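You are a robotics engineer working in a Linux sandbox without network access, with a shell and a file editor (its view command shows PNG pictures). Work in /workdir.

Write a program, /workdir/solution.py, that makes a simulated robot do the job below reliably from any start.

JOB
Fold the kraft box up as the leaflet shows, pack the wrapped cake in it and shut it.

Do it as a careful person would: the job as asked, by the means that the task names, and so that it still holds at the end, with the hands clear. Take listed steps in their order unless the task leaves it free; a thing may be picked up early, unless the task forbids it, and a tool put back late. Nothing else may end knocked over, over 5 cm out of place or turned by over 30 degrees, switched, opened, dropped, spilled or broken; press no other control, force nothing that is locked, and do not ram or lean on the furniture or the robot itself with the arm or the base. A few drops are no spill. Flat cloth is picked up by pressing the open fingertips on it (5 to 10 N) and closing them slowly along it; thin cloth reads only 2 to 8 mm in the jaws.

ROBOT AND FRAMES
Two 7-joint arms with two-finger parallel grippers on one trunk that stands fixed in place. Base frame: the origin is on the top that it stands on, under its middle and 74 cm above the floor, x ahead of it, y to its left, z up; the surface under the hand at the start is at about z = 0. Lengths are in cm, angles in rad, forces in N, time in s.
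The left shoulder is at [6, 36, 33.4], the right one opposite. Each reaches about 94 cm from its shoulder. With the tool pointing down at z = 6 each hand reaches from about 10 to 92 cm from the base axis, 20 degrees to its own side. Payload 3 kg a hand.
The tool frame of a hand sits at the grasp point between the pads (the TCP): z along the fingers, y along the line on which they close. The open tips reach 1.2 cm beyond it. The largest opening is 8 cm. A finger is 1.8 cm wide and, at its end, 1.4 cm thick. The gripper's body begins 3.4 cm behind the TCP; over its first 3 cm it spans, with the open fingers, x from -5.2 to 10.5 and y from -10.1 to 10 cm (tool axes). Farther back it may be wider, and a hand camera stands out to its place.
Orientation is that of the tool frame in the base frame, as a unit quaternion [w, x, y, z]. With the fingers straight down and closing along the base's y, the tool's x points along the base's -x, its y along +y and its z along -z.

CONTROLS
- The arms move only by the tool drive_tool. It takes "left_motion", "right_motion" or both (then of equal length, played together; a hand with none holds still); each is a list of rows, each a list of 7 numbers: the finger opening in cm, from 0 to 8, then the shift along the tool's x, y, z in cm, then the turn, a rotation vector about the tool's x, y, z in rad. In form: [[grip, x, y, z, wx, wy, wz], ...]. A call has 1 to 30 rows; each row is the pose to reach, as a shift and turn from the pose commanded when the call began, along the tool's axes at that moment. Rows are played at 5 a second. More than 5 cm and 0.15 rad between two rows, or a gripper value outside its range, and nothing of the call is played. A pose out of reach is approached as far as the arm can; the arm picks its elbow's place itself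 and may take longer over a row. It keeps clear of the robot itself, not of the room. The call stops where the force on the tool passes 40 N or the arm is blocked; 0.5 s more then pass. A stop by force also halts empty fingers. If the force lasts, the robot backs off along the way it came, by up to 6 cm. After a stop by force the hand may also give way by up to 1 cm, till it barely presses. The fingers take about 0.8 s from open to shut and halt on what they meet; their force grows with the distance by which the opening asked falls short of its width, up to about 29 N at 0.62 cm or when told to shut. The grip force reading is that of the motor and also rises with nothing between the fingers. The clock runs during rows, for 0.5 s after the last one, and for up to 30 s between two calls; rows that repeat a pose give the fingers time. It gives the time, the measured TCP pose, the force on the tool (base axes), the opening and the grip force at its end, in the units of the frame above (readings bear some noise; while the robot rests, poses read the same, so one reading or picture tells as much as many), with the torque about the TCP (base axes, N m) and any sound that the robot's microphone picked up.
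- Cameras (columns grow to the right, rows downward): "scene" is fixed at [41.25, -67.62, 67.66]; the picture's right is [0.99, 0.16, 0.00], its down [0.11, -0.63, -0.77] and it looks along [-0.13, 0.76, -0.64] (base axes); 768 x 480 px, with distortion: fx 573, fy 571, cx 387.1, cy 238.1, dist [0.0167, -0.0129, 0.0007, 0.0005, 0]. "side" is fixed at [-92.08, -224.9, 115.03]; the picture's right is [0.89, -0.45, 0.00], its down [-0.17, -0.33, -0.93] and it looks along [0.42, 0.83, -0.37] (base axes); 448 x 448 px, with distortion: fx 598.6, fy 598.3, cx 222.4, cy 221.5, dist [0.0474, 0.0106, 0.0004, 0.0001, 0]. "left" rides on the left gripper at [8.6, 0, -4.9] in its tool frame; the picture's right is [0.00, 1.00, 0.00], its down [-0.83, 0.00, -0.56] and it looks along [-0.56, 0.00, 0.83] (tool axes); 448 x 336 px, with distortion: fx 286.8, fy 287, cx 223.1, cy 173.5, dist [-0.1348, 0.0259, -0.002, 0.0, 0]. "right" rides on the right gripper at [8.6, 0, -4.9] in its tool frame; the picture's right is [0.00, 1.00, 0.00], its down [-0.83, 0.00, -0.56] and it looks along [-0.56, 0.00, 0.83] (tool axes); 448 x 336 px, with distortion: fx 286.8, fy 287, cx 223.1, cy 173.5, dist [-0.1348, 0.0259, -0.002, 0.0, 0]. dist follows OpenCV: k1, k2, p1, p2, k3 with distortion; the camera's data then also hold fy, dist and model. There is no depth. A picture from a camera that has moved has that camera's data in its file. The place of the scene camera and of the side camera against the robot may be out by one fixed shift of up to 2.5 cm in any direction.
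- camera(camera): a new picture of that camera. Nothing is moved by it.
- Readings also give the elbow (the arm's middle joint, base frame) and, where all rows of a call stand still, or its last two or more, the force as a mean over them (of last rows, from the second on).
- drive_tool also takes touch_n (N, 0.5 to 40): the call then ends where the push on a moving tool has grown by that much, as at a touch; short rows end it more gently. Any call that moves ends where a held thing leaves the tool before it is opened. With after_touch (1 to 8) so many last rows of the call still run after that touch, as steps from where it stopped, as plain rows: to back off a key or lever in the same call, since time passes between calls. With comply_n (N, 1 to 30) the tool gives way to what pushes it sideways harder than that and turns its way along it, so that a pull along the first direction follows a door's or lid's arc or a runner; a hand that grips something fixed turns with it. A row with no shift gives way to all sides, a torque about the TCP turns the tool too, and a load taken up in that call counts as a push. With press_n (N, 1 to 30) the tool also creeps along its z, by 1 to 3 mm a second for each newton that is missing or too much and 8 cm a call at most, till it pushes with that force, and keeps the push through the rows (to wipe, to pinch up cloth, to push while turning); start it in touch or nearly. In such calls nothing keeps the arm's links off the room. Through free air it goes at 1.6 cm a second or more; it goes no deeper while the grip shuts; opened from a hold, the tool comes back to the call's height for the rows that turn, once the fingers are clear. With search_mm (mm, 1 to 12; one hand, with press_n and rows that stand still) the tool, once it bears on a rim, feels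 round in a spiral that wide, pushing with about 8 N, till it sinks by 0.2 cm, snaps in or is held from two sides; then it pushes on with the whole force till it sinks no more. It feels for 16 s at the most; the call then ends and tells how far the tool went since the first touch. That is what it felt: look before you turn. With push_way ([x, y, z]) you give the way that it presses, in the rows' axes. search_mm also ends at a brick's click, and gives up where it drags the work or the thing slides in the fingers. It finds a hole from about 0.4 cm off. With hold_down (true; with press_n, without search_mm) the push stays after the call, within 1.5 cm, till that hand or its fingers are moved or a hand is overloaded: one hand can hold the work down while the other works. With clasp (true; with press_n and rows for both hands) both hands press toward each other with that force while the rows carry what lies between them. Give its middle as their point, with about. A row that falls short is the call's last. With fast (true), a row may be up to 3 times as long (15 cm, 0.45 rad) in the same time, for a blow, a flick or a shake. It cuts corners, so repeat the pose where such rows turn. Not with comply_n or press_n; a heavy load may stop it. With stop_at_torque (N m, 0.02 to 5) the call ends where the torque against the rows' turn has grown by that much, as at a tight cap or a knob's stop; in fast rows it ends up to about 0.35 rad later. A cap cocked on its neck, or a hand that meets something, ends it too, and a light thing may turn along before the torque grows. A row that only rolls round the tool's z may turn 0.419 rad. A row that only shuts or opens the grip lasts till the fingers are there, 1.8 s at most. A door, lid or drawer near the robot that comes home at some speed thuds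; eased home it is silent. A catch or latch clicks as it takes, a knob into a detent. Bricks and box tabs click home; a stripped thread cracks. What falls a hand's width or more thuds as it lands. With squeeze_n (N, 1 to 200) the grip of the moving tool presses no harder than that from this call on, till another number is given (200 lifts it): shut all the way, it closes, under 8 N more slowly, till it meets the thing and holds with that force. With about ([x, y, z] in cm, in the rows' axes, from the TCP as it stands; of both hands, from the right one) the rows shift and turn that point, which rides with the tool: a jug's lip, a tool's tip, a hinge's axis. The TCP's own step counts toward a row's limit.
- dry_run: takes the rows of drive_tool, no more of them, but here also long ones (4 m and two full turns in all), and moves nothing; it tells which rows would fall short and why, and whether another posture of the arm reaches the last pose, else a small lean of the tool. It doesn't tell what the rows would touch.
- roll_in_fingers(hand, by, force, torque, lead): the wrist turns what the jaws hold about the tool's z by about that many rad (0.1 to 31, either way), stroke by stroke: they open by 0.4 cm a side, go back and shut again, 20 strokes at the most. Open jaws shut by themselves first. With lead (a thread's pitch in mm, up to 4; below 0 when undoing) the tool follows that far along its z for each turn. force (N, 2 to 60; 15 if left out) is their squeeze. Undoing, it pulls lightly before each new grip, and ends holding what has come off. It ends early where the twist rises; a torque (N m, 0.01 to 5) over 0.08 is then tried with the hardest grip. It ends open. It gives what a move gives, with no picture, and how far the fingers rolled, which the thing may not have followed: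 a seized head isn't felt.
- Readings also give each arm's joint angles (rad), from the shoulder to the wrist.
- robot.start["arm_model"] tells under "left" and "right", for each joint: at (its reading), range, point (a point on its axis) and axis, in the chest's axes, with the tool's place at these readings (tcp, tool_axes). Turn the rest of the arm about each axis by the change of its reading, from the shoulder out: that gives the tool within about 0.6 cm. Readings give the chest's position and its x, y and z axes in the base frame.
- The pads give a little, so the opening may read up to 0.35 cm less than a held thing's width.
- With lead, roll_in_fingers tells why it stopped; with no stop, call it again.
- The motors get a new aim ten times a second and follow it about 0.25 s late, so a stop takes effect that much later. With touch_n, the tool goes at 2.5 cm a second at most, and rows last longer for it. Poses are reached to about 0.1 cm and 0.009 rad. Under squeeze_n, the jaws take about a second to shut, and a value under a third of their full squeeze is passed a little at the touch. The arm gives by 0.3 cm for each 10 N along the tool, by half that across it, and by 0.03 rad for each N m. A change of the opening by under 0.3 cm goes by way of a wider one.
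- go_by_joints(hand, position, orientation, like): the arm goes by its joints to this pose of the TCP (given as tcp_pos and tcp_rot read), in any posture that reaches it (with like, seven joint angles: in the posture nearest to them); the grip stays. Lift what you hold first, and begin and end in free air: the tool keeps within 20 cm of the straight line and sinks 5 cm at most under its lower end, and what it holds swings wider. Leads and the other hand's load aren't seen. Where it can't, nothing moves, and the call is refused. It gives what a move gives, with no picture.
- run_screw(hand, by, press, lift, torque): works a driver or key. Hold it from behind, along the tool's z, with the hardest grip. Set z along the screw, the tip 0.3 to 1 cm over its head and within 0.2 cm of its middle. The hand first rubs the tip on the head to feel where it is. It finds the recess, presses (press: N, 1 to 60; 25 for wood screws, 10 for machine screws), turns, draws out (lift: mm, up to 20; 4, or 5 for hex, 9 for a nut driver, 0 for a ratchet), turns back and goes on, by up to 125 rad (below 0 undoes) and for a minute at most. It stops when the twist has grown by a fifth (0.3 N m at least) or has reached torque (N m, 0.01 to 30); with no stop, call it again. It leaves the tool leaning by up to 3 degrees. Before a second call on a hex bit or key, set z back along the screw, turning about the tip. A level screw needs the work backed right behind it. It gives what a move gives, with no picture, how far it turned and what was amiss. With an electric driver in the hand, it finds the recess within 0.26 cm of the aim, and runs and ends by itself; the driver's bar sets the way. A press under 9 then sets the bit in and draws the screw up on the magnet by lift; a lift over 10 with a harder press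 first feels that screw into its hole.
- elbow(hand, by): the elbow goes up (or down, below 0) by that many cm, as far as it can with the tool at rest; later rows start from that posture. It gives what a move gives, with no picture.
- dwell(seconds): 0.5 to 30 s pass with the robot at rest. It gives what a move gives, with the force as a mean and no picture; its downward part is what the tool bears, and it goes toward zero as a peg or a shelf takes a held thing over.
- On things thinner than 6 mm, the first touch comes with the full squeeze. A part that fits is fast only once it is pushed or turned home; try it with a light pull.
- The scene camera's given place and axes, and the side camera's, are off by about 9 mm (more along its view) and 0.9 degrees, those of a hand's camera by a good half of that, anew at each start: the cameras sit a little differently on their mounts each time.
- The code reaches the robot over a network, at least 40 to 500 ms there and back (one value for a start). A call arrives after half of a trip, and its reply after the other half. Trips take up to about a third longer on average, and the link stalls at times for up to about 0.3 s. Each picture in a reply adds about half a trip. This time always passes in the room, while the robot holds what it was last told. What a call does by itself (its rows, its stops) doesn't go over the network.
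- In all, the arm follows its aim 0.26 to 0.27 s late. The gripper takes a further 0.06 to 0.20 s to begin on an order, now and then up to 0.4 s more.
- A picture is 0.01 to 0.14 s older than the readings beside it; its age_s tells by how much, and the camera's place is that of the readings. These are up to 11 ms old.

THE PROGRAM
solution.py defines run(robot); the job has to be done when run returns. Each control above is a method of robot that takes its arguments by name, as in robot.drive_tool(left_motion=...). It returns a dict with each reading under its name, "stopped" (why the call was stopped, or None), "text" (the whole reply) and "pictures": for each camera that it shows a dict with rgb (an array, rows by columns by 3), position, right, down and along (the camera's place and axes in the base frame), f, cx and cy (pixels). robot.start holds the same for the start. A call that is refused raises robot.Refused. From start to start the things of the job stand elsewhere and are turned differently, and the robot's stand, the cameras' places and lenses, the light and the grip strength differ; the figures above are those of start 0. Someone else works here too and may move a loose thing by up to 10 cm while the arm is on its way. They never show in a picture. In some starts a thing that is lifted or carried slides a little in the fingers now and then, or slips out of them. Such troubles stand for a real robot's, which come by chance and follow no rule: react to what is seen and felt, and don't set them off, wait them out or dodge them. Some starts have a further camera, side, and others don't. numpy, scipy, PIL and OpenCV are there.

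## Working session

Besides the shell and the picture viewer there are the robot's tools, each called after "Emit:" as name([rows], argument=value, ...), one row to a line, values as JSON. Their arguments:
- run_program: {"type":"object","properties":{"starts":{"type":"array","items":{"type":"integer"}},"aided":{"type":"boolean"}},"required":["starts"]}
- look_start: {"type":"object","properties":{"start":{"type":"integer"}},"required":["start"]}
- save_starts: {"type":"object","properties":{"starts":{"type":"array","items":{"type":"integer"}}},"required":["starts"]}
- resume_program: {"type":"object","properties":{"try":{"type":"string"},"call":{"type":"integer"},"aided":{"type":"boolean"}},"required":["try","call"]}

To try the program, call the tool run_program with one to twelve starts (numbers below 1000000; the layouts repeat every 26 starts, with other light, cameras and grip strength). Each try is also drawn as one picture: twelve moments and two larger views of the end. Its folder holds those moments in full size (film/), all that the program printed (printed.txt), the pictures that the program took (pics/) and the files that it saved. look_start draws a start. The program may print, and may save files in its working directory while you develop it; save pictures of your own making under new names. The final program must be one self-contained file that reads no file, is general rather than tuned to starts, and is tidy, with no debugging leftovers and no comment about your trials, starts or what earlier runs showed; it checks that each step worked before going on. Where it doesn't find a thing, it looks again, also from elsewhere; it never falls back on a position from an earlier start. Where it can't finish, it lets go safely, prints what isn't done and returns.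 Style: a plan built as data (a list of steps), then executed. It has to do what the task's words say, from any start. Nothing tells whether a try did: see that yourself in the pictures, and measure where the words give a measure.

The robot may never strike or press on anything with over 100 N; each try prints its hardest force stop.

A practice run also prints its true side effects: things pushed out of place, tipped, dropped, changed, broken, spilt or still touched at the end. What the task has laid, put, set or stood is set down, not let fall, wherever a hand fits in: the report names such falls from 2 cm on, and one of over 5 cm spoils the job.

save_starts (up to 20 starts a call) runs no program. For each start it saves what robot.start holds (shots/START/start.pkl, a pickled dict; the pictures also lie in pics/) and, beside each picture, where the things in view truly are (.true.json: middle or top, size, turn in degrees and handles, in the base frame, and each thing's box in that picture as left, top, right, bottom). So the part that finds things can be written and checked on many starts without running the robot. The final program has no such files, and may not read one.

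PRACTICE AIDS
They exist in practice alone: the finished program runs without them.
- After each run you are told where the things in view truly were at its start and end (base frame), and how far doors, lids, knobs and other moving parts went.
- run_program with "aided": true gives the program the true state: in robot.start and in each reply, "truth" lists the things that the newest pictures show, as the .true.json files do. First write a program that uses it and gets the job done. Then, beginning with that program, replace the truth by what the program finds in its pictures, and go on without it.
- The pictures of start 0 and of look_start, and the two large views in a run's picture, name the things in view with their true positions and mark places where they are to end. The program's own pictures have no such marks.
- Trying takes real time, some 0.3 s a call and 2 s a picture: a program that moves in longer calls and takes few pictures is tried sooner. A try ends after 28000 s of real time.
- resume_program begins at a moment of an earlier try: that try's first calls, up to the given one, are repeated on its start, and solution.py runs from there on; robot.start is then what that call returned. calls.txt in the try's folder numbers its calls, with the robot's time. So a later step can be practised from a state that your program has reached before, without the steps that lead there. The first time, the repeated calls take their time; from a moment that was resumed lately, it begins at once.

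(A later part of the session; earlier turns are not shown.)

```bash
cd /workdir && ls && wc src/*.py
```

```text
c12.txt
c9.txt
c_a.txt
c_b.txt
c_c.txt
c_d.txt
chain.py
chain_all.txt
ck_174.pkl
cs.py
cs.txt
diag.py
e1.py
e2.py
e3.py
e4.py
e5.py
e6.py
ed.py
f1.txt
f2.txt
feas.py
feas1.py
feas2.py
first.py
g1.py
g2.py
g3.py
g4.py
g5.py
g6.py
g7.py
g8.py
g9.py
geo.py
gfit.pkl
gfit6.pkl
gfit7.pkl
kin.py
last.sh
lay.pkl
lay.py
lg.sh
lib0.py
lib1.py
log.txt
mk.py
mk2.py
motions.pkl
pics
pl.py
probe_q.pkl
q1.py
q10.py
q11.py
q12.py
q2.py
q20.py
q21.py
q22.py
q3.py
q30.py
q31.py
q32.py
q33.py
q34.py
q35.py
q36.py
q37.py
q38.py
q39.py
q4.py
q40.py
q41.py
q42.py
q43.py
q44.py
q5.py
q6.py
q7.py
q8.py
q9.py
runs
shots
show.sh
sm.py
solution.py
src
src_old10
src_old11
src_old12
src_old13
src_old14
src_old15
src_old16
src_old8
src_old9
start0
summ.py
t1.py
t2.py
t3.py
t_a.py
t_b.py
t_c.py
t_d.py
t_e.py
t_p.py
t_s.py
t_x.py
t_x0.py
t_x1.py
t_x2.py
v1.py
v2.py
v3.py
v4.py
v5.py
v6.py
v7.py
v8.py
vb.py
vis.py
vw.py
   176    875   6029 src/a_geo.py
   128   1151   6757 src/b_arm.py
   356   2837  18670 src/c_ops.py
   364   2401  19644 src/d_plan.py
   101    491   4721 src/e_rig.py
   295   2148  15770 src/f_see.py
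   636   3578  33082 src/g_run.py
    76    464   6162 src/x_dev.py
  2132  13945 110835 total
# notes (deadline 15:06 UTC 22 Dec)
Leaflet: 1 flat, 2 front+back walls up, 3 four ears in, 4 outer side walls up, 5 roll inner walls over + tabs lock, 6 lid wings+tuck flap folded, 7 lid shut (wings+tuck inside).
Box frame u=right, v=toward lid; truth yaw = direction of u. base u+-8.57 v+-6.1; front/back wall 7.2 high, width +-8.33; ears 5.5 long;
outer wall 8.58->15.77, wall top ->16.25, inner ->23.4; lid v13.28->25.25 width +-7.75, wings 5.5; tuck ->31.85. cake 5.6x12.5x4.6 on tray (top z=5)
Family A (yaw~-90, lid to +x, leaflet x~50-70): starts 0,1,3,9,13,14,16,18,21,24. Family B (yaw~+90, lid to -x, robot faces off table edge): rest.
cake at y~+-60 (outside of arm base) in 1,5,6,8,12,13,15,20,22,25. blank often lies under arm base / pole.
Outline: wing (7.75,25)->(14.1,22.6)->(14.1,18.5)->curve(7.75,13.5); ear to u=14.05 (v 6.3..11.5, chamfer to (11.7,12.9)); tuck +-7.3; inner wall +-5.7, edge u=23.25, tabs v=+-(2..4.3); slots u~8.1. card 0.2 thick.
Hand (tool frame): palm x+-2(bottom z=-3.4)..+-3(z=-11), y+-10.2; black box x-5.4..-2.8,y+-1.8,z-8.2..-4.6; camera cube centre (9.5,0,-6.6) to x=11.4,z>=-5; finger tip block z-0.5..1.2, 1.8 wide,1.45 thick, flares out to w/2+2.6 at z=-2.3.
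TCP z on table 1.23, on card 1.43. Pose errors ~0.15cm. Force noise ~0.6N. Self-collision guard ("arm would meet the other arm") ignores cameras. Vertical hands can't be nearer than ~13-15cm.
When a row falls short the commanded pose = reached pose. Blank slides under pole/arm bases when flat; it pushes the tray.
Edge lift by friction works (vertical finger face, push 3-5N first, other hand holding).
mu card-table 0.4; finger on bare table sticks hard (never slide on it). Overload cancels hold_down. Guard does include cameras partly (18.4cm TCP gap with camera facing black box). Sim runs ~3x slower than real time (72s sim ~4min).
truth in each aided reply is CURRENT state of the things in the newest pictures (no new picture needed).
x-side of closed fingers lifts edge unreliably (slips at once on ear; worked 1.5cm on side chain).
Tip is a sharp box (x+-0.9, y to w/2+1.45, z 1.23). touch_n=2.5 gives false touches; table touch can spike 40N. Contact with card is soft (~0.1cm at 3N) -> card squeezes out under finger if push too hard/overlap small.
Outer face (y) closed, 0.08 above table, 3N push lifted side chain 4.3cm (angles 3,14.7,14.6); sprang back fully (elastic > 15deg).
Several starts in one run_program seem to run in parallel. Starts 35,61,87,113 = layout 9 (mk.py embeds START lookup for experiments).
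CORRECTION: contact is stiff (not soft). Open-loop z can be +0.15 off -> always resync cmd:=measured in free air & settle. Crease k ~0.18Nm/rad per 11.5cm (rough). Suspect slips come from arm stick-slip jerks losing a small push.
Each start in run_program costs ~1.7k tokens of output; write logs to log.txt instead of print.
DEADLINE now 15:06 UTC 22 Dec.
WORKS: edge lift, closed fingers x-face vertical, TCP z 1.27-1.31 (settled on measured), over-push 0.35cm (~7N), arc about hinge -> wing carried to 68deg on its end face.
Crease: 68.5->32.2 rest; 89.2->43.3; 29.7->10; i.e. rest ~0.536*(peak-8.4); no recovery with time. Chain (side flap) lift works w/ outer face over-push .25, lost at ~53deg total when radius too large. Wing pinch across width fails.
```

```bash
cd /workdir && cat src/g_run.py
```

```text
# ---------------------------------------------------------------- doing the job

class Job:
    """The state of the work: the room, the box's place and creases, and what the hands hold."""

    def __init__(self, robot):
        self.rig, self.cameras = Rig(robot), {hand: Camera() for hand in SIDE}
        self.room, self.state = Room(), {}
        self.place = self.anchor = None  # where the box was seen, and where the hand that holds it takes it to be
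        self.cake = None  # where the cake was seen
        self.held = self.carrying = None  # (hand, grasp) on the box, and (hand, grip) on the cake
        self.slip = 0  # how far the held flap has slid out of the fingers
        self.attempt, self.mishaps, self.shunned = None, (), []  # what is being tried, how it may end, what has failed
        self.random = np.random.default_rng(0)

    def world(self, way, place=None):
        return *posed(self.place if place is None else place, *way[:2]), way[2]

    def bound(self, state):
        """The creases that the hand on the box sets."""
        return while_held(state, self.held[1][0]) if self.held and self.held[1] not in PRESSES else {}

    def angles(self, changes=()):
        state = {**self.state, **dict(changes)}
        return {**state, **self.bound(state)}

    def card(self, *changes):
        """Points on the card as it is, and as it may be."""
        points = card_points(self.state, *map(self.angles, [{}, *changes]))
        return NO_CARD if self.place is None else cKDTree(placed(self.place, points))

    def arms(self):
        return {hand: self.rig.spheres(hand) for hand in SIDE}

    def free_hands(self):
        return [hand for hand in SIDE if hand != (self.held or self.carrying or [None])[0]]

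    def check_grip(self, hand, what, least=0.08):
        if self.rig.measured(hand)[2] < least:
            raise Failed(f'{what} is not between the fingers')

    # ---- free moves

    def gaps(self, hand, card, q):
        """For rows of joint angles: an arm's distance to the robot, the things, the card, the table and the other arm,
        and how far the cake is from being tipped."""
        (p, R, S), radii = forward(hand, q), RADII.copy()
        if loaded := bool(self.carrying) and self.carrying[0] == hand:
            ends, radii[:2] = [(4.5 * s, 0, CAKE_GRIP - 2.5) for s in BOTH], 3.2
        else:
            ends, radii[:2] = [(0, s * (self.rig.aim[hand][2] / 2 + 0.7), -0.6) for s in BOTH], 1.9
        S[:, :2] = p[:, None] + np.array(ends) @ np.swapaxes(R, 1, 2)
        kinds = body_gap(S, SIDE[hand]), self.room.things_gap(S), card.query(S)[0] - 0.5, S[..., 2]
        other, level = arm_gap(S, self.rig.spheres(OTHER[hand])) - 1, 12 - 30 * loaded * (1 + R[:, 2, 2])
        return np.stack([*((d - radii)[:, :-2].min(-1) for d in kinds), other, level], -1)

    def travel(self, hand, way):
        """Bring a free hand to a waypoint in the base frame, clear of everything; into a tight place it goes in a straight line."""
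        gaps, goal = partial(self.gaps, hand, self.card()), posture(hand, *way[:2])[0]
        for n in range(4):
            tight = n % 2 or gaps(goal[None])[0, 0] < 2
            ends = np.array([self.rig.reading(hand, 'joint angles'), doorstep(hand, goal, gaps) if tight else goal])
            stops = clear_way(hand, ends, gaps, self.random, direct=n < 2)
            DEBUG.log('   travel', hand, len(stops) - 2, gaps(ends).round(1).tolist(), 'tight' * bool(tight))
            with suppress(Refused):
                for q in [q for a, b in zip(stops, stops[1:]) for q in hops(hand, a, b)]:
                    self.rig.jump(hand, q)
                if tight or abs(self.rig.aim[hand][2] - way[2]) > 0.01:
                    self.rig.go({hand: [way]}, step=2)
                return
        raise Blocked('the robot refuses the way for an arm')

    def is_out(self, hand):
        return norm(self.rig.measured(hand)[0] - park_way(hand)[0]) > 1

    def park(self, *hands):
        """Take hands out of the way; if the second hems the first in, it goes first."""
        if len(hands) > 1:
            with suppress(Blocked):
                self.park(hands[0])
        for hand in filter(self.is_out, hands[::-1]):
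            self.travel(hand, (*park_way(hand)[:2], self.rig.aim[hand][2]))

    # ---- looking

    def snap(self, hand):
        picture = self.rig.call('camera', camera=hand)['pictures'][hand]
        DEBUG.view(self, hand, picture)
        fingers = [finger_spheres(*self.rig.measured(h)) for h in SIDE]
        return View(self.cameras[hand], picture, np.concatenate([blockers(self.arms(), hand), *fingers]), self.room.edges)

    def look(self, hands, points, distances=(28, 36), earlier=()):
        """Take a picture from where a hand sees most of the points, from a new side and without a long way."""
        arms, card, options = self.room.parked if len(hands) > 1 else self.arms(), self.card(), []
        p, R = map(np.array, zip(*viewpoints(points.mean(0), distances)))
        for hand in hands:
            room, S, q = self.room.arm_room(hand, p, R)
            beside = arm_gap(S, arms[OTHER[hand]], RADII + SWAY) - 4 * bool(self.held)
            room = np.minimum.reduce([room, beside, (card.query(S)[0] - RADII).min(-1) - 1])
            way = norm(q - self.rig.reading(hand, 'joint angles'), axis=1) - 2 * self.is_out(hand)
            for i in np.flatnonzero(room > 2):
                seen = in_sight(p[i], R[i], points, blockers({**arms, hand: S[i]}, hand)).mean()
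                novel = min([norm(rotvec(view.axes.T @ R[i] @ LENS)) for view in earlier], default=0)
                far = norm(p[i] - points.mean(0))
                options.append((seen - 0.03 * way[i] - 0.004 * far + 0.25 * min(novel, 1.6) - 0.5 * (p[i, 0] < 6), hand, i))
        for _, hand, i in sorted(options, reverse=True)[:12:4]:
            with suppress(Blocked):
                if OTHER[hand] in hands and self.is_out(OTHER[hand]):
                    self.park(OTHER[hand], hand)
                self.travel(hand, (p[i], R[i], 8))
                return self.snap(hand)
        if max(distances) < 70:
            return self.look(hands, points, [distance + 14 for distance in distances], earlier)
        raise Blocked('there is no free place to look from')

    def leave_start(self):
        """Lift the hands over anything that may stand on the table, and draw them in."""
        S = np.concatenate(list(self.arms().values()))[:, :2]
        self.room = Room(np.minimum(self.room.low, S.min(0) - 6), np.maximum(self.room.high, S.max(0) + 6))
        self.rig.go({hand: [(vec(*p[:2], max(p[2], 32)), R, 8)] for hand, (p, R, _) in self.rig.aim.items()})
        self.park(*sorted(SIDE, key=lambda hand: norm(self.rig.aim[hand][0] - park_way(hand)[0])))
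        self.room = Room()

    def survey(self):
        """Look over the whole table, and find the blank, the things and the walls."""
        self.leave_start()
        patch = np.array([(x, y, 0) for x in range(-20, 21, 8) for y in range(-20, 21, 8)])
        strip = np.array([(x, y, 0) for x in range(0, 25, 2) for y in range(-64, 65, 2)])
        seen = {}
        for _ in range(3):
            DEBUG.tag = 'survey'
            for hand, s in SIDE.items():
                for centre in ((50, 14 * s, 6), (14, 62 * s, 0), (18, 14 * s, 0), (-22, 14 * s, 6)):
                    seen[centre] = self.look([hand], patch + centre, (34, 42, 52, 65), [seen[centre]] if centre in seen else [])
                self.park(hand)
                self.cameras[hand].learn_table([view for view in seen.values() if view.camera is self.cameras[hand]], strip)
            views = list(seen.values())
            place, sure = search(views, card_pattern({}), vec(12, 0, 0), (24, 36, np.pi), (3, 3, rad(12)))
            blank = placed(place, card_pattern({})[0])
            if sure > 0.45 and (room := map_room(views, blank)):
                self.room, self.place = room, place
                self.calibrate()
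                self.room = map_room(views, blank) or room
                self.cake = self.room.things['cake'][0]
                DEBUG.room(self)
                return
        raise Failed('the blank, the tray and the leaflet were not all found')

    def calibrate(self):
        """Look at the blank from three sides with each hand, to learn how the cameras sit."""
        DEBUG.tag = 'calib'
        for _ in range(3):
            views = []
            for hand in SIDE:
                for n, distances in enumerate(((34, 42), (28, 36), (22, 28))):
                    views.append(self.look([hand], placed(self.place, card_points({})), distances, views[len(views) - n:]))
                self.park(hand)
            place = search(views[3:], card_pattern({}), self.place, (14, 14, 0.7), (2, 2, rad(8)))[0]
            self.place, agreement = calibrate(views, list(self.cameras.values()), place)
            DEBUG.judge(self, 'calib', dict(agreement=agreement))
            if agreement > 0.8:
                return
        raise Failed('the blank was not seen clearly')

    def find_box(self, outcomes=({},), hands=None, trust=0.04):
        """Look at the box until its model fits, and give that of the outcomes which it shows; the first is expected."""
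        def nearest(found):
            return np.argmin([sum(abs(a - angles.get(name, 0)) for name, a in found['angles'].items()) for angles in rivals])

        DEBUG.tag = 'find'
        rivals = [self.angles(outcome) for outcome in outcomes]
        points, views = placed(self.place, card_points(*rivals)), []
        for distances, lead in (((28, 36, 48), 0.1), ((28, 36, 48), 0.06), ((42, 52), 0), ((45, 55, 65), 0)):
            views = [*views[-1:], self.look(hands or self.free_hands(), points, distances, views)]
            fits = [fit_box(views, self.place, angles) for angles in rivals]
            if max(found['agreement'] for found in fits) < 0.8:
                fits += [fit_box(views, search(views, card_pattern(angles), self.place, (14, 14, 0.7), (2, 2, rad(8)))[0], angles)
                         for angles in rivals]
            for found in fits[::len(rivals)]:
                found['score'] += trust
            best = max(fits, key=lambda found: found['score'])
            DEBUG.fits(self, fits, best)
            clear = all(found['score'] <= best['score'] - lead for found in fits if nearest(found) != nearest(best))
            if clear and best['agreement'] > 0.65 and best['spread'] < 0.6:
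                self.state.update(outcome := outcomes[nearest(best)])
                self.adopt(best)
                return outcome
        raise Failed('the box was not seen clearly')

    def adopt(self, found):
        """Take over the place of a fit, and the angles of the free flaps that are yet to be grasped."""
        self.place = found['place']
        for name, angle in self.state.items():
            if name in ('front', 'back', 'lid', 'tuck') and name not in self.bound(self.state):
                self.state[name] = round(found['angles'][name])
            elif name[0] in ('front ear', 'back ear') and angle < 65:
                self.state[name] = min(round(found['angles'][name]), 64)
        DEBUG.judge(self, DEBUG.tag, found)

    def approach(self, hand, way):
        """Bring a hand to a waypoint in the box frame, and make sure that the box is still where it was seen."""
        self.travel(hand, self.world(way))
        DEBUG.tag = 'glance'
        before, found = self.place, fit_box([self.snap(hand)], self.place, self.angles(), (0.5, 0.5, 0.02))
        DEBUG.fits(self, [found], found)
        if found['agreement'] > 0.7:
            return self.adopt(found)
        self.find_box(hands=[hand])
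        if apart(self.place, before) > 2:
            raise Failed('the box has been moved')
        self.travel(hand, self.world(way))

    def in_box(self, place):
        return block_gap(place * [1, 1, 0], self.place, 2 * vec(HALF_U, HALF_V, 1)) < 0

    def floor(self, place):
        """The height of what the cake would stand on at a place."""
        return CARD if self.in_box(place) else TRAY_FLOOR * (block_gap(place * [1, 1, 0], *self.room.things['tray']) < 0)

    def note_cake(self, place):
        self.cake, self.room = place, self.room.without_cake()
        if not self.in_box(place):
            self.room.things['cake'] = place, CAKE + self.floor(place) * UP

    def spot_cake(self, view, near):
        """Note where a picture shows the tray, and the cake near a place; tells whether it shows the cake."""
        tray = find_tray([view], self.room.things['tray'][0], (15, 15), 0.6)
        if tray is not None:
            self.room.things['tray'] = tray, TRAY
        guesses = near, self.room.things['tray'][0], search([view], CAKE_PATTERN, near, (24, 24, np.pi / 2), (1.5, 1.5, rad(15)))[0]
        agreement, place = max((fit_cake([view], guess, self.floor(guess)) for guess in guesses), key=lambda found: found[0])
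        DEBUG.cake(place, agreement)
        if agreement > 0.55 and 'cake' not in self.state:
            self.note_cake(place)
        return agreement > 0.55

    def find_cake(self):
        """Look for the cake where it was last, in the box, on the way between and on its tray."""
        DEBUG.tag = 'cake'
        places = self.cake, self.place + np.pi / 2 * UP, (self.cake + self.place) / 2, self.room.things['tray'][0]
        for distances, place in product(((26, 34, 45), (36, 45), (55, 65)), places):
            with suppress(Blocked):
                if self.spot_cake(self.look(self.free_hands(), placed(place, ring(8, 11, 3)), distances), place):
                    return
        raise Failed('the cake was not found')

    def tray_moved(self, places):
        """Look at the tray if a shift of it could get in the way of work at the places."""
        DEBUG.tag = 'tray'
        before = self.room.things['tray'][0]
        if block_gap(placed(places, card_points(self.state)), before, TRAY).min() < 18:
            with suppress(Blocked):
                self.spot_cake(self.look(self.free_hands(), placed(before, ring(12, 15, 0)), (36, 50, 65)), before)
        return norm((self.room.things['tray'][0] - before)[:2]) > 2

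    # ---- holding and sliding the box

    def press(self, hand, way, force, stay=True):
        self.rig.go({hand: [shifted(way, 0.7 * UP)]})
        self.rig.resync(hand)
        self.rig.play({hand: [shifted(way, -0.4 * UP)]}, step=0.2, touch_n=4)
        self.bear(hand, force, stay, 1)

    def bear(self, hand, force, stay=True, rows=8):
        down = (self.rig.aim[hand][1].T @ -UP).tolist()
        self.rig.play({hand: [self.rig.aim[hand]] * rows}, press_n=force, push_way=down, hold_down=stay)
        self.rig.resync(hand)

    def take(self, hand, grasp):
        """Press on the flat blank, or pinch a flap: softly at first, then set it upright and squeeze."""
        self.attempt = hand, grasp
        wide = 0 if grasp in PRESSES else 3 if grasp[0] == 'front' and 'cake' in self.state else 5
< truncated lines 275-333 >
...or g, p in legs])
            if n == 0 and self.tray_moved(np.concatenate([self.place[None], *(places for _, places in legs)])):
                continue
            hold = (OTHER[worker], job['grasp']) if job['grasp'] else None
            legs = [(grasp, places) for grasp, places in legs if len(places) > 1]
            if legs or self.held != hold:
                arrived = all(self.slide(*grasp, places) for grasp, places in legs)
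                if arrived and hold:
                    self.slide(*hold, self.place[None])
                else:
                    self.release()
                self.find_box()
            job = next(iter(variants(build, self.state, *zip(job['choice']))), None)
            here = self.place[None]
            if job and self.held == hold:
                room = self.room.fold_room(here, self.room.card_room(here, card_points(*job['states'])), job, worker, self.state)
                room = np.minimum(room, self.room.rehearse(here, job, worker, self.state))
                DEBUG.log('   room here %.1f' % room[0])
                if room[0] > max(SCANT, min(spare, 1.6) - 0.6 - 0.2 * n):
                    if hold:
                        self.rig.mend_posture(hold[0])
                    else:
                        self.park(*SIDE)
                    return job, worker
        raise Failed('the box could not be brought to a place with room')

    # ---- the cake

    def cake_way(self, grip, place, opening):
        return shifted(self.world(cake_grip(*grip), place), self.floor(place) * UP, opening)

    def pick_cake(self, spare, hand, grip):
        DEBUG.log('pick %.1f' % spare, hand, grip, headroom(self.card(), self.cake[None]))
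        if spare < SCANT or not self.in_box(self.cake) and headroom(self.card(), self.cake[None]) < 0:
            raise Failed('there is no room to pick the cake up')
        wide, lift = (6.8, 9) if self.in_box(self.cake) else (8, 4)
        self.park(OTHER[hand])
        self.travel(hand, backed(self.cake_way(grip, self.cake, wide), 7))
        DEBUG.tag = 'cake glance'
        agreement, place = fit_cake([self.snap(hand)], self.cake, self.floor(self.cake))
        DEBUG.cake(place, agreement)
        if agreement < 0.4 or apart(place, self.cake) > 2:
            raise Failed('the cake is not where it was seen')
        way = self.cake_way(grip, place, 0)
        self.rig.go({hand: [shifted(backed(way, 4), 0, wide), shifted(way, 0, wide)]}, step=2, touch_n=12)
        self.rig.go({hand: [way]}, squeeze_n=14)
        DEBUG.state(self, 'cake', hand)
        self.check_grip(hand, 'the cake', 4)
        self.cake, self.carrying, self.room = place, (hand, grip), self.room.without_cake()
        self.rig.go({hand: [backed(way, lift)]}, step=1)
        self.check_grip(hand, 'the cake', 4)

    def set_down(self, hand, way):
        """Lower the cake till it stands, at about the height of a waypoint, and open the fingers."""
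        self.check_grip(hand, 'the cake', 4)
        above = self.rig.aim[hand]
        self.rig.play({hand: [backed(way, 2, 0)]}, step=0.5, touch_n=5)
        if self.rig.measured(hand)[0][2] > way[0][2] + 2.5:
            self.rig.go({hand: [above]})
            raise Failed('something is in the way of the cake')
        self.rig.play({hand: [backed(way, -0.9, 0)]}, step=0.25, touch_n=4)
        self.rig.resync(hand)
        self.rig.go({hand: [shifted(self.rig.aim[hand], 0.05 * UP, way[2])]}, squeeze_n=200)
        self.carrying = None

    def put_cake(self, place):
        hand, grip = self.carrying
        wide, lift = (6.8, 9.5) if self.in_box(place) else (8, 4)
        self.travel(hand, backed(self.cake_way(grip, place, 0), lift))
        self.set_down(hand, self.cake_way(grip, place, wide))
        self.note_cake(place)
        self.rig.go({hand: [backed(self.rig.aim[hand], 7)]})

    def pack(self, build, choices):
        """Bring the box and the cake into the reach of one hand, put the cake in, and see that it leaves room for the flaps."""
        def best(hands, card, slanted=False):
            return best_grip(self.room.without_cake(), card, self.cake, hands, slanted)

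        def lies_well():
            u, v, _ = ((placed(self.cake, ring(*CAKE[:2] / 2, 0)) - self.place * [1, 1, 0]) @ yawed(self.place[2])).T
            return abs(u).max() < 7.2 and abs(v).max() < 5

        if not self.held:
            self.find_cake()
        if not lies_well():
            takers = [hand for hand in SIDE if best([hand], NO_CARD)[0] > 1] or [best(SIDE, NO_CARD, True)[1]]
            job, hand = self.arrange(build, choices, takers)
            self.find_cake()
            if best([hand], self.card())[0] < 1 and not self.in_box(self.cake):
                spare, first, grip = best(SIDE, self.card(), True)
                place = resting_place(self.room.without_cake(), self.card(), self.cake, first, grip, hand)
                DEBUG.log('shift cake', first, grip, place * [1, 1, 57.3])
                self.pick_cake(spare, first, grip)
                self.put_cake(place)
                self.find_cake()
            self.pick_cake(*best([hand], self.card()))
            self.execute(job, hand)
            self.find_box()
            self.note_cake(self.place + np.pi / 2 * UP)
            self.find_cake()
        if lies_well():
            self.state['cake'] = 1

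    # ---- folds

    def crease(self, build, choices):
        """Make one fold, and see that it has taken."""
        job, worker = self.arrange(build, choices)
        if self.held and self.state.get('back', 0) > 30 and all(self.state.get(('outer', s), 0) < 80 for s in BOTH):
            along = yawed(self.anchor[2]) @ EV
            self.anchor = self.anchor + along * ((self.place - self.anchor) @ along)
        self.execute(job, worker)
        self.confirm(job)

    def confirm(self, job):
        if self.held:
            self.check_grip(self.held[0], 'the flap')
        outcomes = [job['after'], {}, *(mishap for mishap in job['mishaps'] if mishap != job['after'])]
        if self.find_box(outcomes, trust=job['trust']) != job['after']:
            raise Failed('the fold has not taken')
        self.mishaps = ()

    def execute(self, job, worker, first=0):
        self.attempt, self.mishaps, self.slip = (worker, job['choice']), job['mishaps'], 0
        hands = {'work': worker, 'hold': OTHER[worker]}
        for k, (kind, paths, options) in list(enumerate(job['moves']))[first:]:
            DEBUG.mark(self, (job['choice'], worker, k))
            if kind == 'enter':
                (role, (way,)), = paths.items()
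                self.approach(hands[role], way)
            else:
                places = {'work': self.place, 'hold': self.anchor if self.held else self.place}
                self.act(kind, {hands[role]: [backed(self.world(way, places[role]), self.slip * (role == 'hold')) for way in path]
                                for role, path in paths.items()}, **options)
            DEBUG.state(self, kind, hands[next(iter(paths), 'work')])

    def act(self, kind, paths, seconds=0, force=0, step=4.0):
        hand, path = next(iter(paths.items()), (None, None))
        if kind == 'travel':
            self.travel(hand, path[0])
        elif kind == 'go':
            self.rig.go(paths, step=step)
        elif kind == 'feel':
            self.rig.go(paths, touch_n=force)
        elif kind == 'check':
            self.check_grip(hand, 'the ear')
        elif kind == 'settle':
            for way in path:
                self.rig.settle(hand, way)
        elif kind == 'catch':
            self.catch(hand, path[0], force)
        elif kind == 'draw':
            self.draw(hand, path)
        elif kind == 'press':
            self.press(hand, path[0], force)
        elif kind == 'bear':
            self.bear(hand, force, False)
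        elif kind == 'lift':
            self.rig.go({hand: [shifted(self.rig.aim[hand], 2.5 * UP)] * 2})
            self.rig.resync(hand)
        elif kind == 'pinch':
            self.rig.go({hand: [shifted(path[0], 0, self.rig.aim[hand][2])]}, step=1)
            self.rig.go(paths, squeeze_n=force)
            self.check_grip(hand, 'the ear')
        elif kind == 'touch':
            self.rig.play(paths, step=0.25, touch_n=force)
        elif kind == 'set down':
            self.set_down(hand, path[0])
        elif kind == 'click':
            self.click(hand, path[0])
        elif kind == 'wait':
            self.rig.call('dwell', seconds=seconds)

    def catch(self, hand, way, force):
        """Feel along the table for the card's edge and push on it; the waypoint is where that should end."""
        ahead, push = unit((way[0] - self.rig.aim[hand][0]) * [1, 1, 0]), 0
        while push < force - 1.5:
            if push < 2.5:
                self.rig.resync(hand)
                goal = shifted(way, ((self.rig.aim[hand][0] - way[0]) @ ahead + 0.3) * ahead)
            else:
                goal = shifted(goal, (force - push) / 20 * ahead)
            if (goal[0] - way[0]) @ ahead > 0.8 or self.rig.reading(hand, 'contact_force')[2] > 6:
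                raise Failed("the card's edge was not felt")
            self.rig.go({hand: [goal] * 4})
            push = -self.rig.reading(hand, 'contact_force') @ ahead
            DEBUG.log('     catch %.2f z %.2f push %.1f fz %.1f' % ((self.rig.measured(hand)[0] - way[0]) @ ahead, self.rig.measured(hand)[0][2], push, self.rig.reading(hand, 'contact_force')[2]))
        self.place = self.place + goal[0] - way[0]

    def draw(self, hand, path):
        """Lift the lid by its flap; if the card goes slack, the flap has slid in the fingers, so draw them further back."""
        self.rig.go({hand: path + path[-1:] * 3}, step=2.5)
        out = unit(path[-1][0] - placed(self.place, HALF_V * EV[None])[0])
        DEBUG.log('     tension %.1f' % -(self.rig.reading(hand, 'contact_force') @ out))
        while self.rig.reading(hand, 'contact_force') @ out > 0.2 and self.slip < 2:
            self.check_grip(hand, 'the flap')
            self.rig.go({hand: [backed(self.rig.aim[hand], 0.5)] * 3})
            self.slip += 0.5
            DEBUG.log('     slack, now %.1f' % -(self.rig.reading(hand, 'contact_force') @ out))

    def click(self, hand, way):
        """Squeeze a side wall together, ease the grip, and push the wall down with the palm till both tabs click.

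        The ears under the wall give way only if the back wall can right itself, so the other hand yields to the lid."""
        other = OTHER[hand]
        for opening in (0.7, 0.66, 0.74, 0.68):
            self.rig.go({hand: [way] * 4}, squeeze_n=200)
            DEBUG.state(self, 'squeezed', hand)
            self.check_grip(hand, 'the side wall', 0.4)
            self.rig.go({hand: [shifted(way, 0, opening)] * 7})
            self.rig.play({hand: [shifted(way, -1.5 * UP, opening)]}, step=0.15, touch_n=14)
            DEBUG.state(self, 'pushed', hand)
            if self.rig.clicks < 2:
                self.bear(hand, 22, False)
                DEBUG.state(self, 'borne', hand)
            for _ in range(3):
                pull = self.rig.reading(other, 'contact_force') * [1, 1, 0]
                DEBUG.log('     pull', (yawed(self.place[2]).T @ pull).round(1), 'grip', self.rig.reading(hand, 'grip_force'))
                if self.rig.clicks < 2 and norm(pull) > 1.5:
                    self.rig.go({other: [shifted(self.rig.aim[other], 0.25 * unit(pull))] * 4})
                    DEBUG.state(self, 'yielded', hand)
            self.rig.go({hand: [shifted(self.rig.aim[hand], 1.0 * UP)] * 2})
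            self.rig.resync(hand)
            if self.rig.clicks >= 2:
                self.rig.clicks = 0
                return
        raise Failed('the tabs did not click')

    def withdraw(self, hand):
        """Loosen the fingers and draw a hand off the card: backward, and upward where that is not enough."""
        card = self.card(*self.mishaps)
        for lift in (0, 6, 0, 6):
            self.rig.resync(hand)
            way = shifted(self.rig.measured(hand), 0.5 * UP)
            if way[0][2] > 7.5 and card.query(way[0])[0] > 4.5:
                return
            loose = shifted(way, 0, np.clip(way[2] + 1.2, 2.5, 8))
            self.rig.play({hand: [way, loose, loose, loose, backed(shifted(loose, lift * UP), 6 - lift)]}, squeeze_n=200)

    def let_go(self):
        """Put down or let go of whatever is held, and draw the hands back."""
        if self.carrying:
            self.rig.call('dwell', seconds=1)
            p, _, opening = self.rig.measured(self.carrying[0])
            if opening > 4:
                self.put_cake(self.cake)
            else:
                self.note_cake(vec(*p[:2], 0))
            self.carrying = None
        for hand in self.free_hands():
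            self.withdraw(hand)
        self.release()

    def undone(self, plan):
        """The plan from its first step that is still to be done."""
        return list(dropwhile(lambda step: not variants(step[1], self.state, *step[2:]), plan))

    def perform(self, plan):
        """Do the first step that is due, till none is; where one fails, let go, look, and try it another way."""
        trouble = None
        for _ in range(ROUNDS):
            try:
                if trouble:
                    self.let_go()
                    self.find_box([{}, *self.mishaps])
                trouble, self.attempt, self.mishaps = None, None, ()
                if not (steps := self.undone(plan)):
                    return
                _, build, *choices = steps[0]
                DEBUG.mark(self)
                DEBUG.log('CK', DEBUG.n, build.__name__, self.state)
                DEBUG.check(build)
                (self.pack if build is lower_cake else self.crease)(build, choices)
            except Failed as failure:
                DEBUG.failed(self, failure)
                trouble = failure
                self.shunned.append(self.attempt)
        raise trouble or Failed('the folds do not stay')


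ROUNDS = 34
TUCK_HOLDS = PINCHES['tuck']
PLAN = [
    ('lift the tuck flap and the front wall', lift_flap, ('tuck', 'front'), (0, 0.5, -0.5, 1, -1), BOTH, STAYS, (True, False)),
    ('raise the front and back walls', raise_walls, TUCK_HOLDS, (-3.5, 3.5), BOTH),
    ('turn the four ears in', turn_ear, TUCK_HOLDS, ('front', 'back'), BOTH, BOTH),
    ('roll the side walls over the ears', roll_side, TUCK_HOLDS, BOTH, BOTH),
    ('pack the cake', lower_cake, BOTH),
    ("fold the lid's wings", fold_wing, TUCK_HOLDS, BOTH, BOTH),
    ('shut the lid', shut_lid, BOTH)]


def run(robot):
    job = Job(robot)
    try:
        job.survey()
        job.perform(PLAN)
    except Failed as trouble:
        print(f'Stopped, as {trouble}. Not done: {"; ".join(step[0] for step in job.undone(PLAN))}.')
    for last in (job.let_go, partial(job.park, *SIDE)):
        try:
            last()
        except Failed as trouble:
            print(f'A hand is not drawn back, as {trouble}.')
```

```bash
cd /workdir && sed -n 270,336p src/g_run.py; cat src/a_geo.py
```

```text
    def take(self, hand, grasp):
        """Press on the flat blank, or pinch a flap: softly at first, then set it upright and squeeze."""
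        self.attempt = hand, grasp
        wide = 0 if grasp in PRESSES else 3 if grasp[0] == 'front' and 'cake' in self.state else 5
        first = press_way(*grasp) if grasp in PRESSES else pinch_path(self.state, grasp)[0]
        self.approach(hand, backed(first, 7, wide))
        self.held, self.anchor = (hand, grasp), self.place
        if grasp in PRESSES:
            return self.press(hand, self.world(first), 7, stay=False)
        first, *path = map(self.world, pinch_path(self.state, grasp))
        self.rig.go({hand: [shifted(first, 0, wide)]}, touch_n=12)
        self.rig.go({hand: [first]}, squeeze_n=4)
        DEBUG.state(self, 'take1', hand)
        self.check_grip(hand, 'the flap')
        self.rig.go({hand: path}, step=1)
        self.rig.settle(hand, path[-1])
        self.rig.go({hand: path[-1:]}, squeeze_n=200)
        DEBUG.state(self, 'take3', hand)
        self.check_grip(hand, 'the flap')

    def release(self):
        """Lean a pinched flap back to where it rests, and draw the hand off."""
        if self.held:
            (hand, grasp), self.held = self.held, None
            if grasp not in PRESSES:
                path = [self.world(way, self.anchor) for way in pinch_path(self.state, grasp)[:0:-1]]
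                self.rig.go({hand: path + [shifted(path[-1], 0, 2 if 'cake' in self.state else 4)] * 3}, squeeze_n=200)
            self.rig.go({hand: [backed(self.rig.aim[hand], 7)]})

    def slide(self, hand, grasp, places):
        """Take the box if it is not held like that yet, and lead it through the places."""
        if self.held and self.held != (hand, grasp):
            self.release()
            self.find_box()
            if apart(self.place, places[0]) > 4:
                return False
        if not self.held or len(places) > 1:
            self.park(OTHER[hand])
        if not self.held:
            self.take(hand, grasp)
        way = grasp_way(self.state, grasp)
        if grasp in PRESSES and len(places) > 1:
            way = shifted(way, (self.rig.aim[hand][0][2] - way[0][2]) * UP)
            path = [self.world(way, self.anchor + 1.15 * (place - places[0])) for place in places[1:]]
            self.place = places[-1]
            self.rig.go({hand: path}, step=0.8, press_n=7, push_way=(path[0][1].T @ -UP).tolist())
            self.rig.resync(hand)
            self.release()
            return False
        for k in range(1, len(places), 8):
            self.rig.go({hand: [self.world(way, place) for place in places[k:k + 8]]})
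            self.check_grip(hand, 'the flap')
            self.place = self.anchor = places[k:k + 8][-1]
            self.rig.mend_posture(hand)
        DEBUG.state(self, 'slid')
        return True

    def arrange(self, build, choices, favoured=SIDE):
        """Slide the box to where a variant of a fold can be done, and take the hold that it needs."""
        for n in range(9):
            routes = Routes(self.room, self.place, self.state, self.held, self.shunned)
            job, worker, legs, spare = choose(routes, variants(build, self.state, *choices), 1 + n * n / 2, favoured)
            DEBUG.log('==', worker, job['choice'], 'spare %.1f' % spare, [(g, (p[-1] * [1, 1, 57.3]).round()) for g, p in legs])
            if n == 0 and self.tray_moved(np.concatenate([self.place[None], *(places for _, places in legs)])):
                continue
            hold = (OTHER[worker], job['grasp']) if job['grasp'] else None
import re
from contextlib import suppress
from functools import partial
from itertools import dropwhile, groupby, product

import cv2
import numpy as np
from scipy import ndimage, optimize, sparse
from scipy.linalg import block_diag
from scipy.sparse.csgraph import dijkstra
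from scipy.spatial import cKDTree
from scipy.spatial.transform import Rotation

rad, norm = np.radians, np.linalg.norm
EU, EV, UP = np.eye(3)
SIDE = {'left': 1, 'right': -1}
OTHER = {'left': 'right', 'right': 'left'}


class Failed(Exception):
    """A step did not do what it should."""


class Blocked(Failed):
    """There is no room for a move."""


class Refused(Failed):
    """The robot did not take a call."""


# ---------------------------------------------------------------- geometry

def vec(*x):
    return np.array(x, float)


def unit(v):
    return v / np.maximum(norm(v, axis=-1, keepdims=True), 1e-9)


def dot(a, b):
    return (a * b).sum(-1, keepdims=True)


def cos(degrees):
    return np.cos(rad(degrees))


def sin(degrees):
    return np.sin(rad(degrees))


def wrap(angle):
    return (angle + np.pi) % (2 * np.pi) - np.pi


def turn(rotvec):
    return Rotation.from_rotvec(rotvec).as_matrix()


def rotvec(R):
    return Rotation.from_matrix(R).as_rotvec()


def yawed(yaw):
    c, s, o = np.cos(yaw), np.sin(yaw), np.zeros_like(yaw)
    return np.stack([c, -s, o, s, c, o, o, o, o + 1], -1).reshape(np.shape(yaw) + (3, 3))


def tool(z, x):
    """Tool axes with the fingers along z and the camera on the side of x."""
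    z = unit(np.asarray(z, float))
    x = unit(x - z * (x @ z))
    return np.c_[x, np.cross(z, x), z]


def placed(place, points):
    """Points of a thing that stands at place (x, y, yaw), in the base frame; place may be an array."""
    return points @ np.swapaxes(yawed(place[..., 2]), -1, -2) + (place * [1, 1, 0])[..., None, :]


def posed(place, p, R):
    """A tool pose given in the frame of a thing at place, in the base frame."""
    Z = yawed(place[..., 2])
    return Z @ p + place * [1, 1, 0], Z @ R


def strides(a, b, step, angle=0.14):
    """The number of steps that the way from one waypoint (position, axes, opening) to another takes."""
    return max(1, int(np.ceil(max(norm(b[0] - a[0]) / step, norm(rotvec(a[1].T @ b[1])) / angle) - 1e-6)))


def between(a, b, count):
    """Waypoints in even steps from one waypoint to another."""
    spin, shares = rotvec(a[1].T @ b[1]), np.arange(1, count + 1) / count
    return [(a[0] + k * (b[0] - a[0]), a[1] @ turn(k * spin), a[2] + k * (b[2] - a[2])) for k in shares]


def apart(a, b):
    """How far two places of the box are from each other, at about its walls."""
    return norm([*(a - b)[:2], 12 * wrap(a[2] - b[2])])


def around(corners, step):
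    """Points along a closed outline, at most step apart."""
    corners = np.asarray(corners, float)
    return np.concatenate([np.linspace(a, b, int(np.ceil(norm(b - a) / step)), endpoint=False)
                           for a, b in zip(corners, np.roll(corners, -1, 0))])


def rect(u0, u1, v0, v1):
    return [(u0, v0), (u1, v0), (u1, v1), (u0, v1)]


# ---------------------------------------------------------------- the card
# Box frame: the middle of the base, u to the right, v toward the lid, z up.

CARD = 0.2
HALF_U, HALF_V, WALL = 8.58, 6.1, 7.18
EAR_U, TOP, INNER = 8.33, 0.48, 7.0
LID_V, LID, WING_U, WING, TUCK = HALF_V + WALL, 11.97, 7.75, 6.35, 6.6
TRAY, CAKE, LEAFLET = vec(13, 19, 1.2), vec(5.6, 12.5, 4.6), vec(42, 19.3, 26.5)
CAKE_GRIP, TRAY_FLOOR = 4.15, 0.4


def cut_panels():
    """Each panel of the flat blank: its parent, a point on its crease, its way out, its outline."""
    tuck_v, top_u = LID_V + LID, HALF_U + WALL
    tuck = [(7.35, 0), (7.35, 4.9), (6.8, 6.15), (5.5, TUCK + 0.1)]
    panels = {
        'base': (None, None, None, rect(-HALF_U, HALF_U, -HALF_V, HALF_V)),
        'front': ('base', -HALF_V * EV, -EV, rect(-EAR_U, EAR_U, -LID_V, -HALF_V)),
        'back': ('base', HALF_V * EV, EV, rect(-EAR_U, EAR_U, HALF_V, LID_V)),
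        'lid': ('back', LID_V * EV, EV, rect(-WING_U, WING_U, LID_V, tuck_v)),
        'tuck': ('lid', tuck_v * EV, EV, [(s * u, tuck_v + v) for s in (1, -1) for u, v in tuck[::s]])}
    ear = [(EAR_U, 6.3), (14, 6.3), (14, 11.5), (11.7, 12.9), (EAR_U, 13.1)]
    wing = [(WING_U, 13.5), (10, 14.1), (12, 15.6), (14.15, 18.4), (14.15, 22.5), (WING_U, 24.9)]
    inner = [(top_u + TOP + u, v) for u, v in ((0, -5.9), (INNER, -5.55), (INNER, 5.55), (0, 5.9))]
    for s in (1, -1):
        for name, parent, crease, outline in (
                ('front ear', 'front', EAR_U, [(u, -v) for u, v in ear]),
                ('back ear', 'back', EAR_U, ear),
                ('wing', 'lid', WING_U, wing),
                ('outer', 'base', HALF_U, rect(HALF_U, top_u, -HALF_V, HALF_V)),
                ('top', ('outer', s), top_u, rect(top_u, top_u + TOP, -HALF_V, HALF_V)),
                ('inner', ('top', s), top_u + TOP, inner)):
            panels[name, s] = (parent, s * crease * EU, s * EU, [(s * u, v) for u, v in outline])
    return panels


PANELS = cut_panels()


def hinged(angles):
    """Turn and shift of every panel from its flat place, for crease angles in degrees."""
    frames = {}
    for name, (parent, crease, way, _) in PANELS.items():
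        R, t = np.eye(3), CARD / 2 * UP
        if parent:
            R, t = frames[parent]
            bend = turn(np.cross(way, UP) * rad(angles.get(name, 0)))
            R, t = R @ bend, t + R @ (crease - bend @ crease)
        frames[name] = R, t
    return frames


def folded(angles):
    """Corners of every panel in the box frame."""
    return {name: np.pad(PANELS[name][3], ((0, 0), (0, 1))) @ R.T + t for name, (R, t) in hinged(angles).items()}


def card_points(*states):
    """Points along the card's edges, in all of the given states of its creases."""
    points = np.concatenate([around(c, 2.5) for angles in states for c in folded(angles).values()])
    return points[np.unique(np.round(points / 2.0), axis=0, return_index=True)[1]]
```

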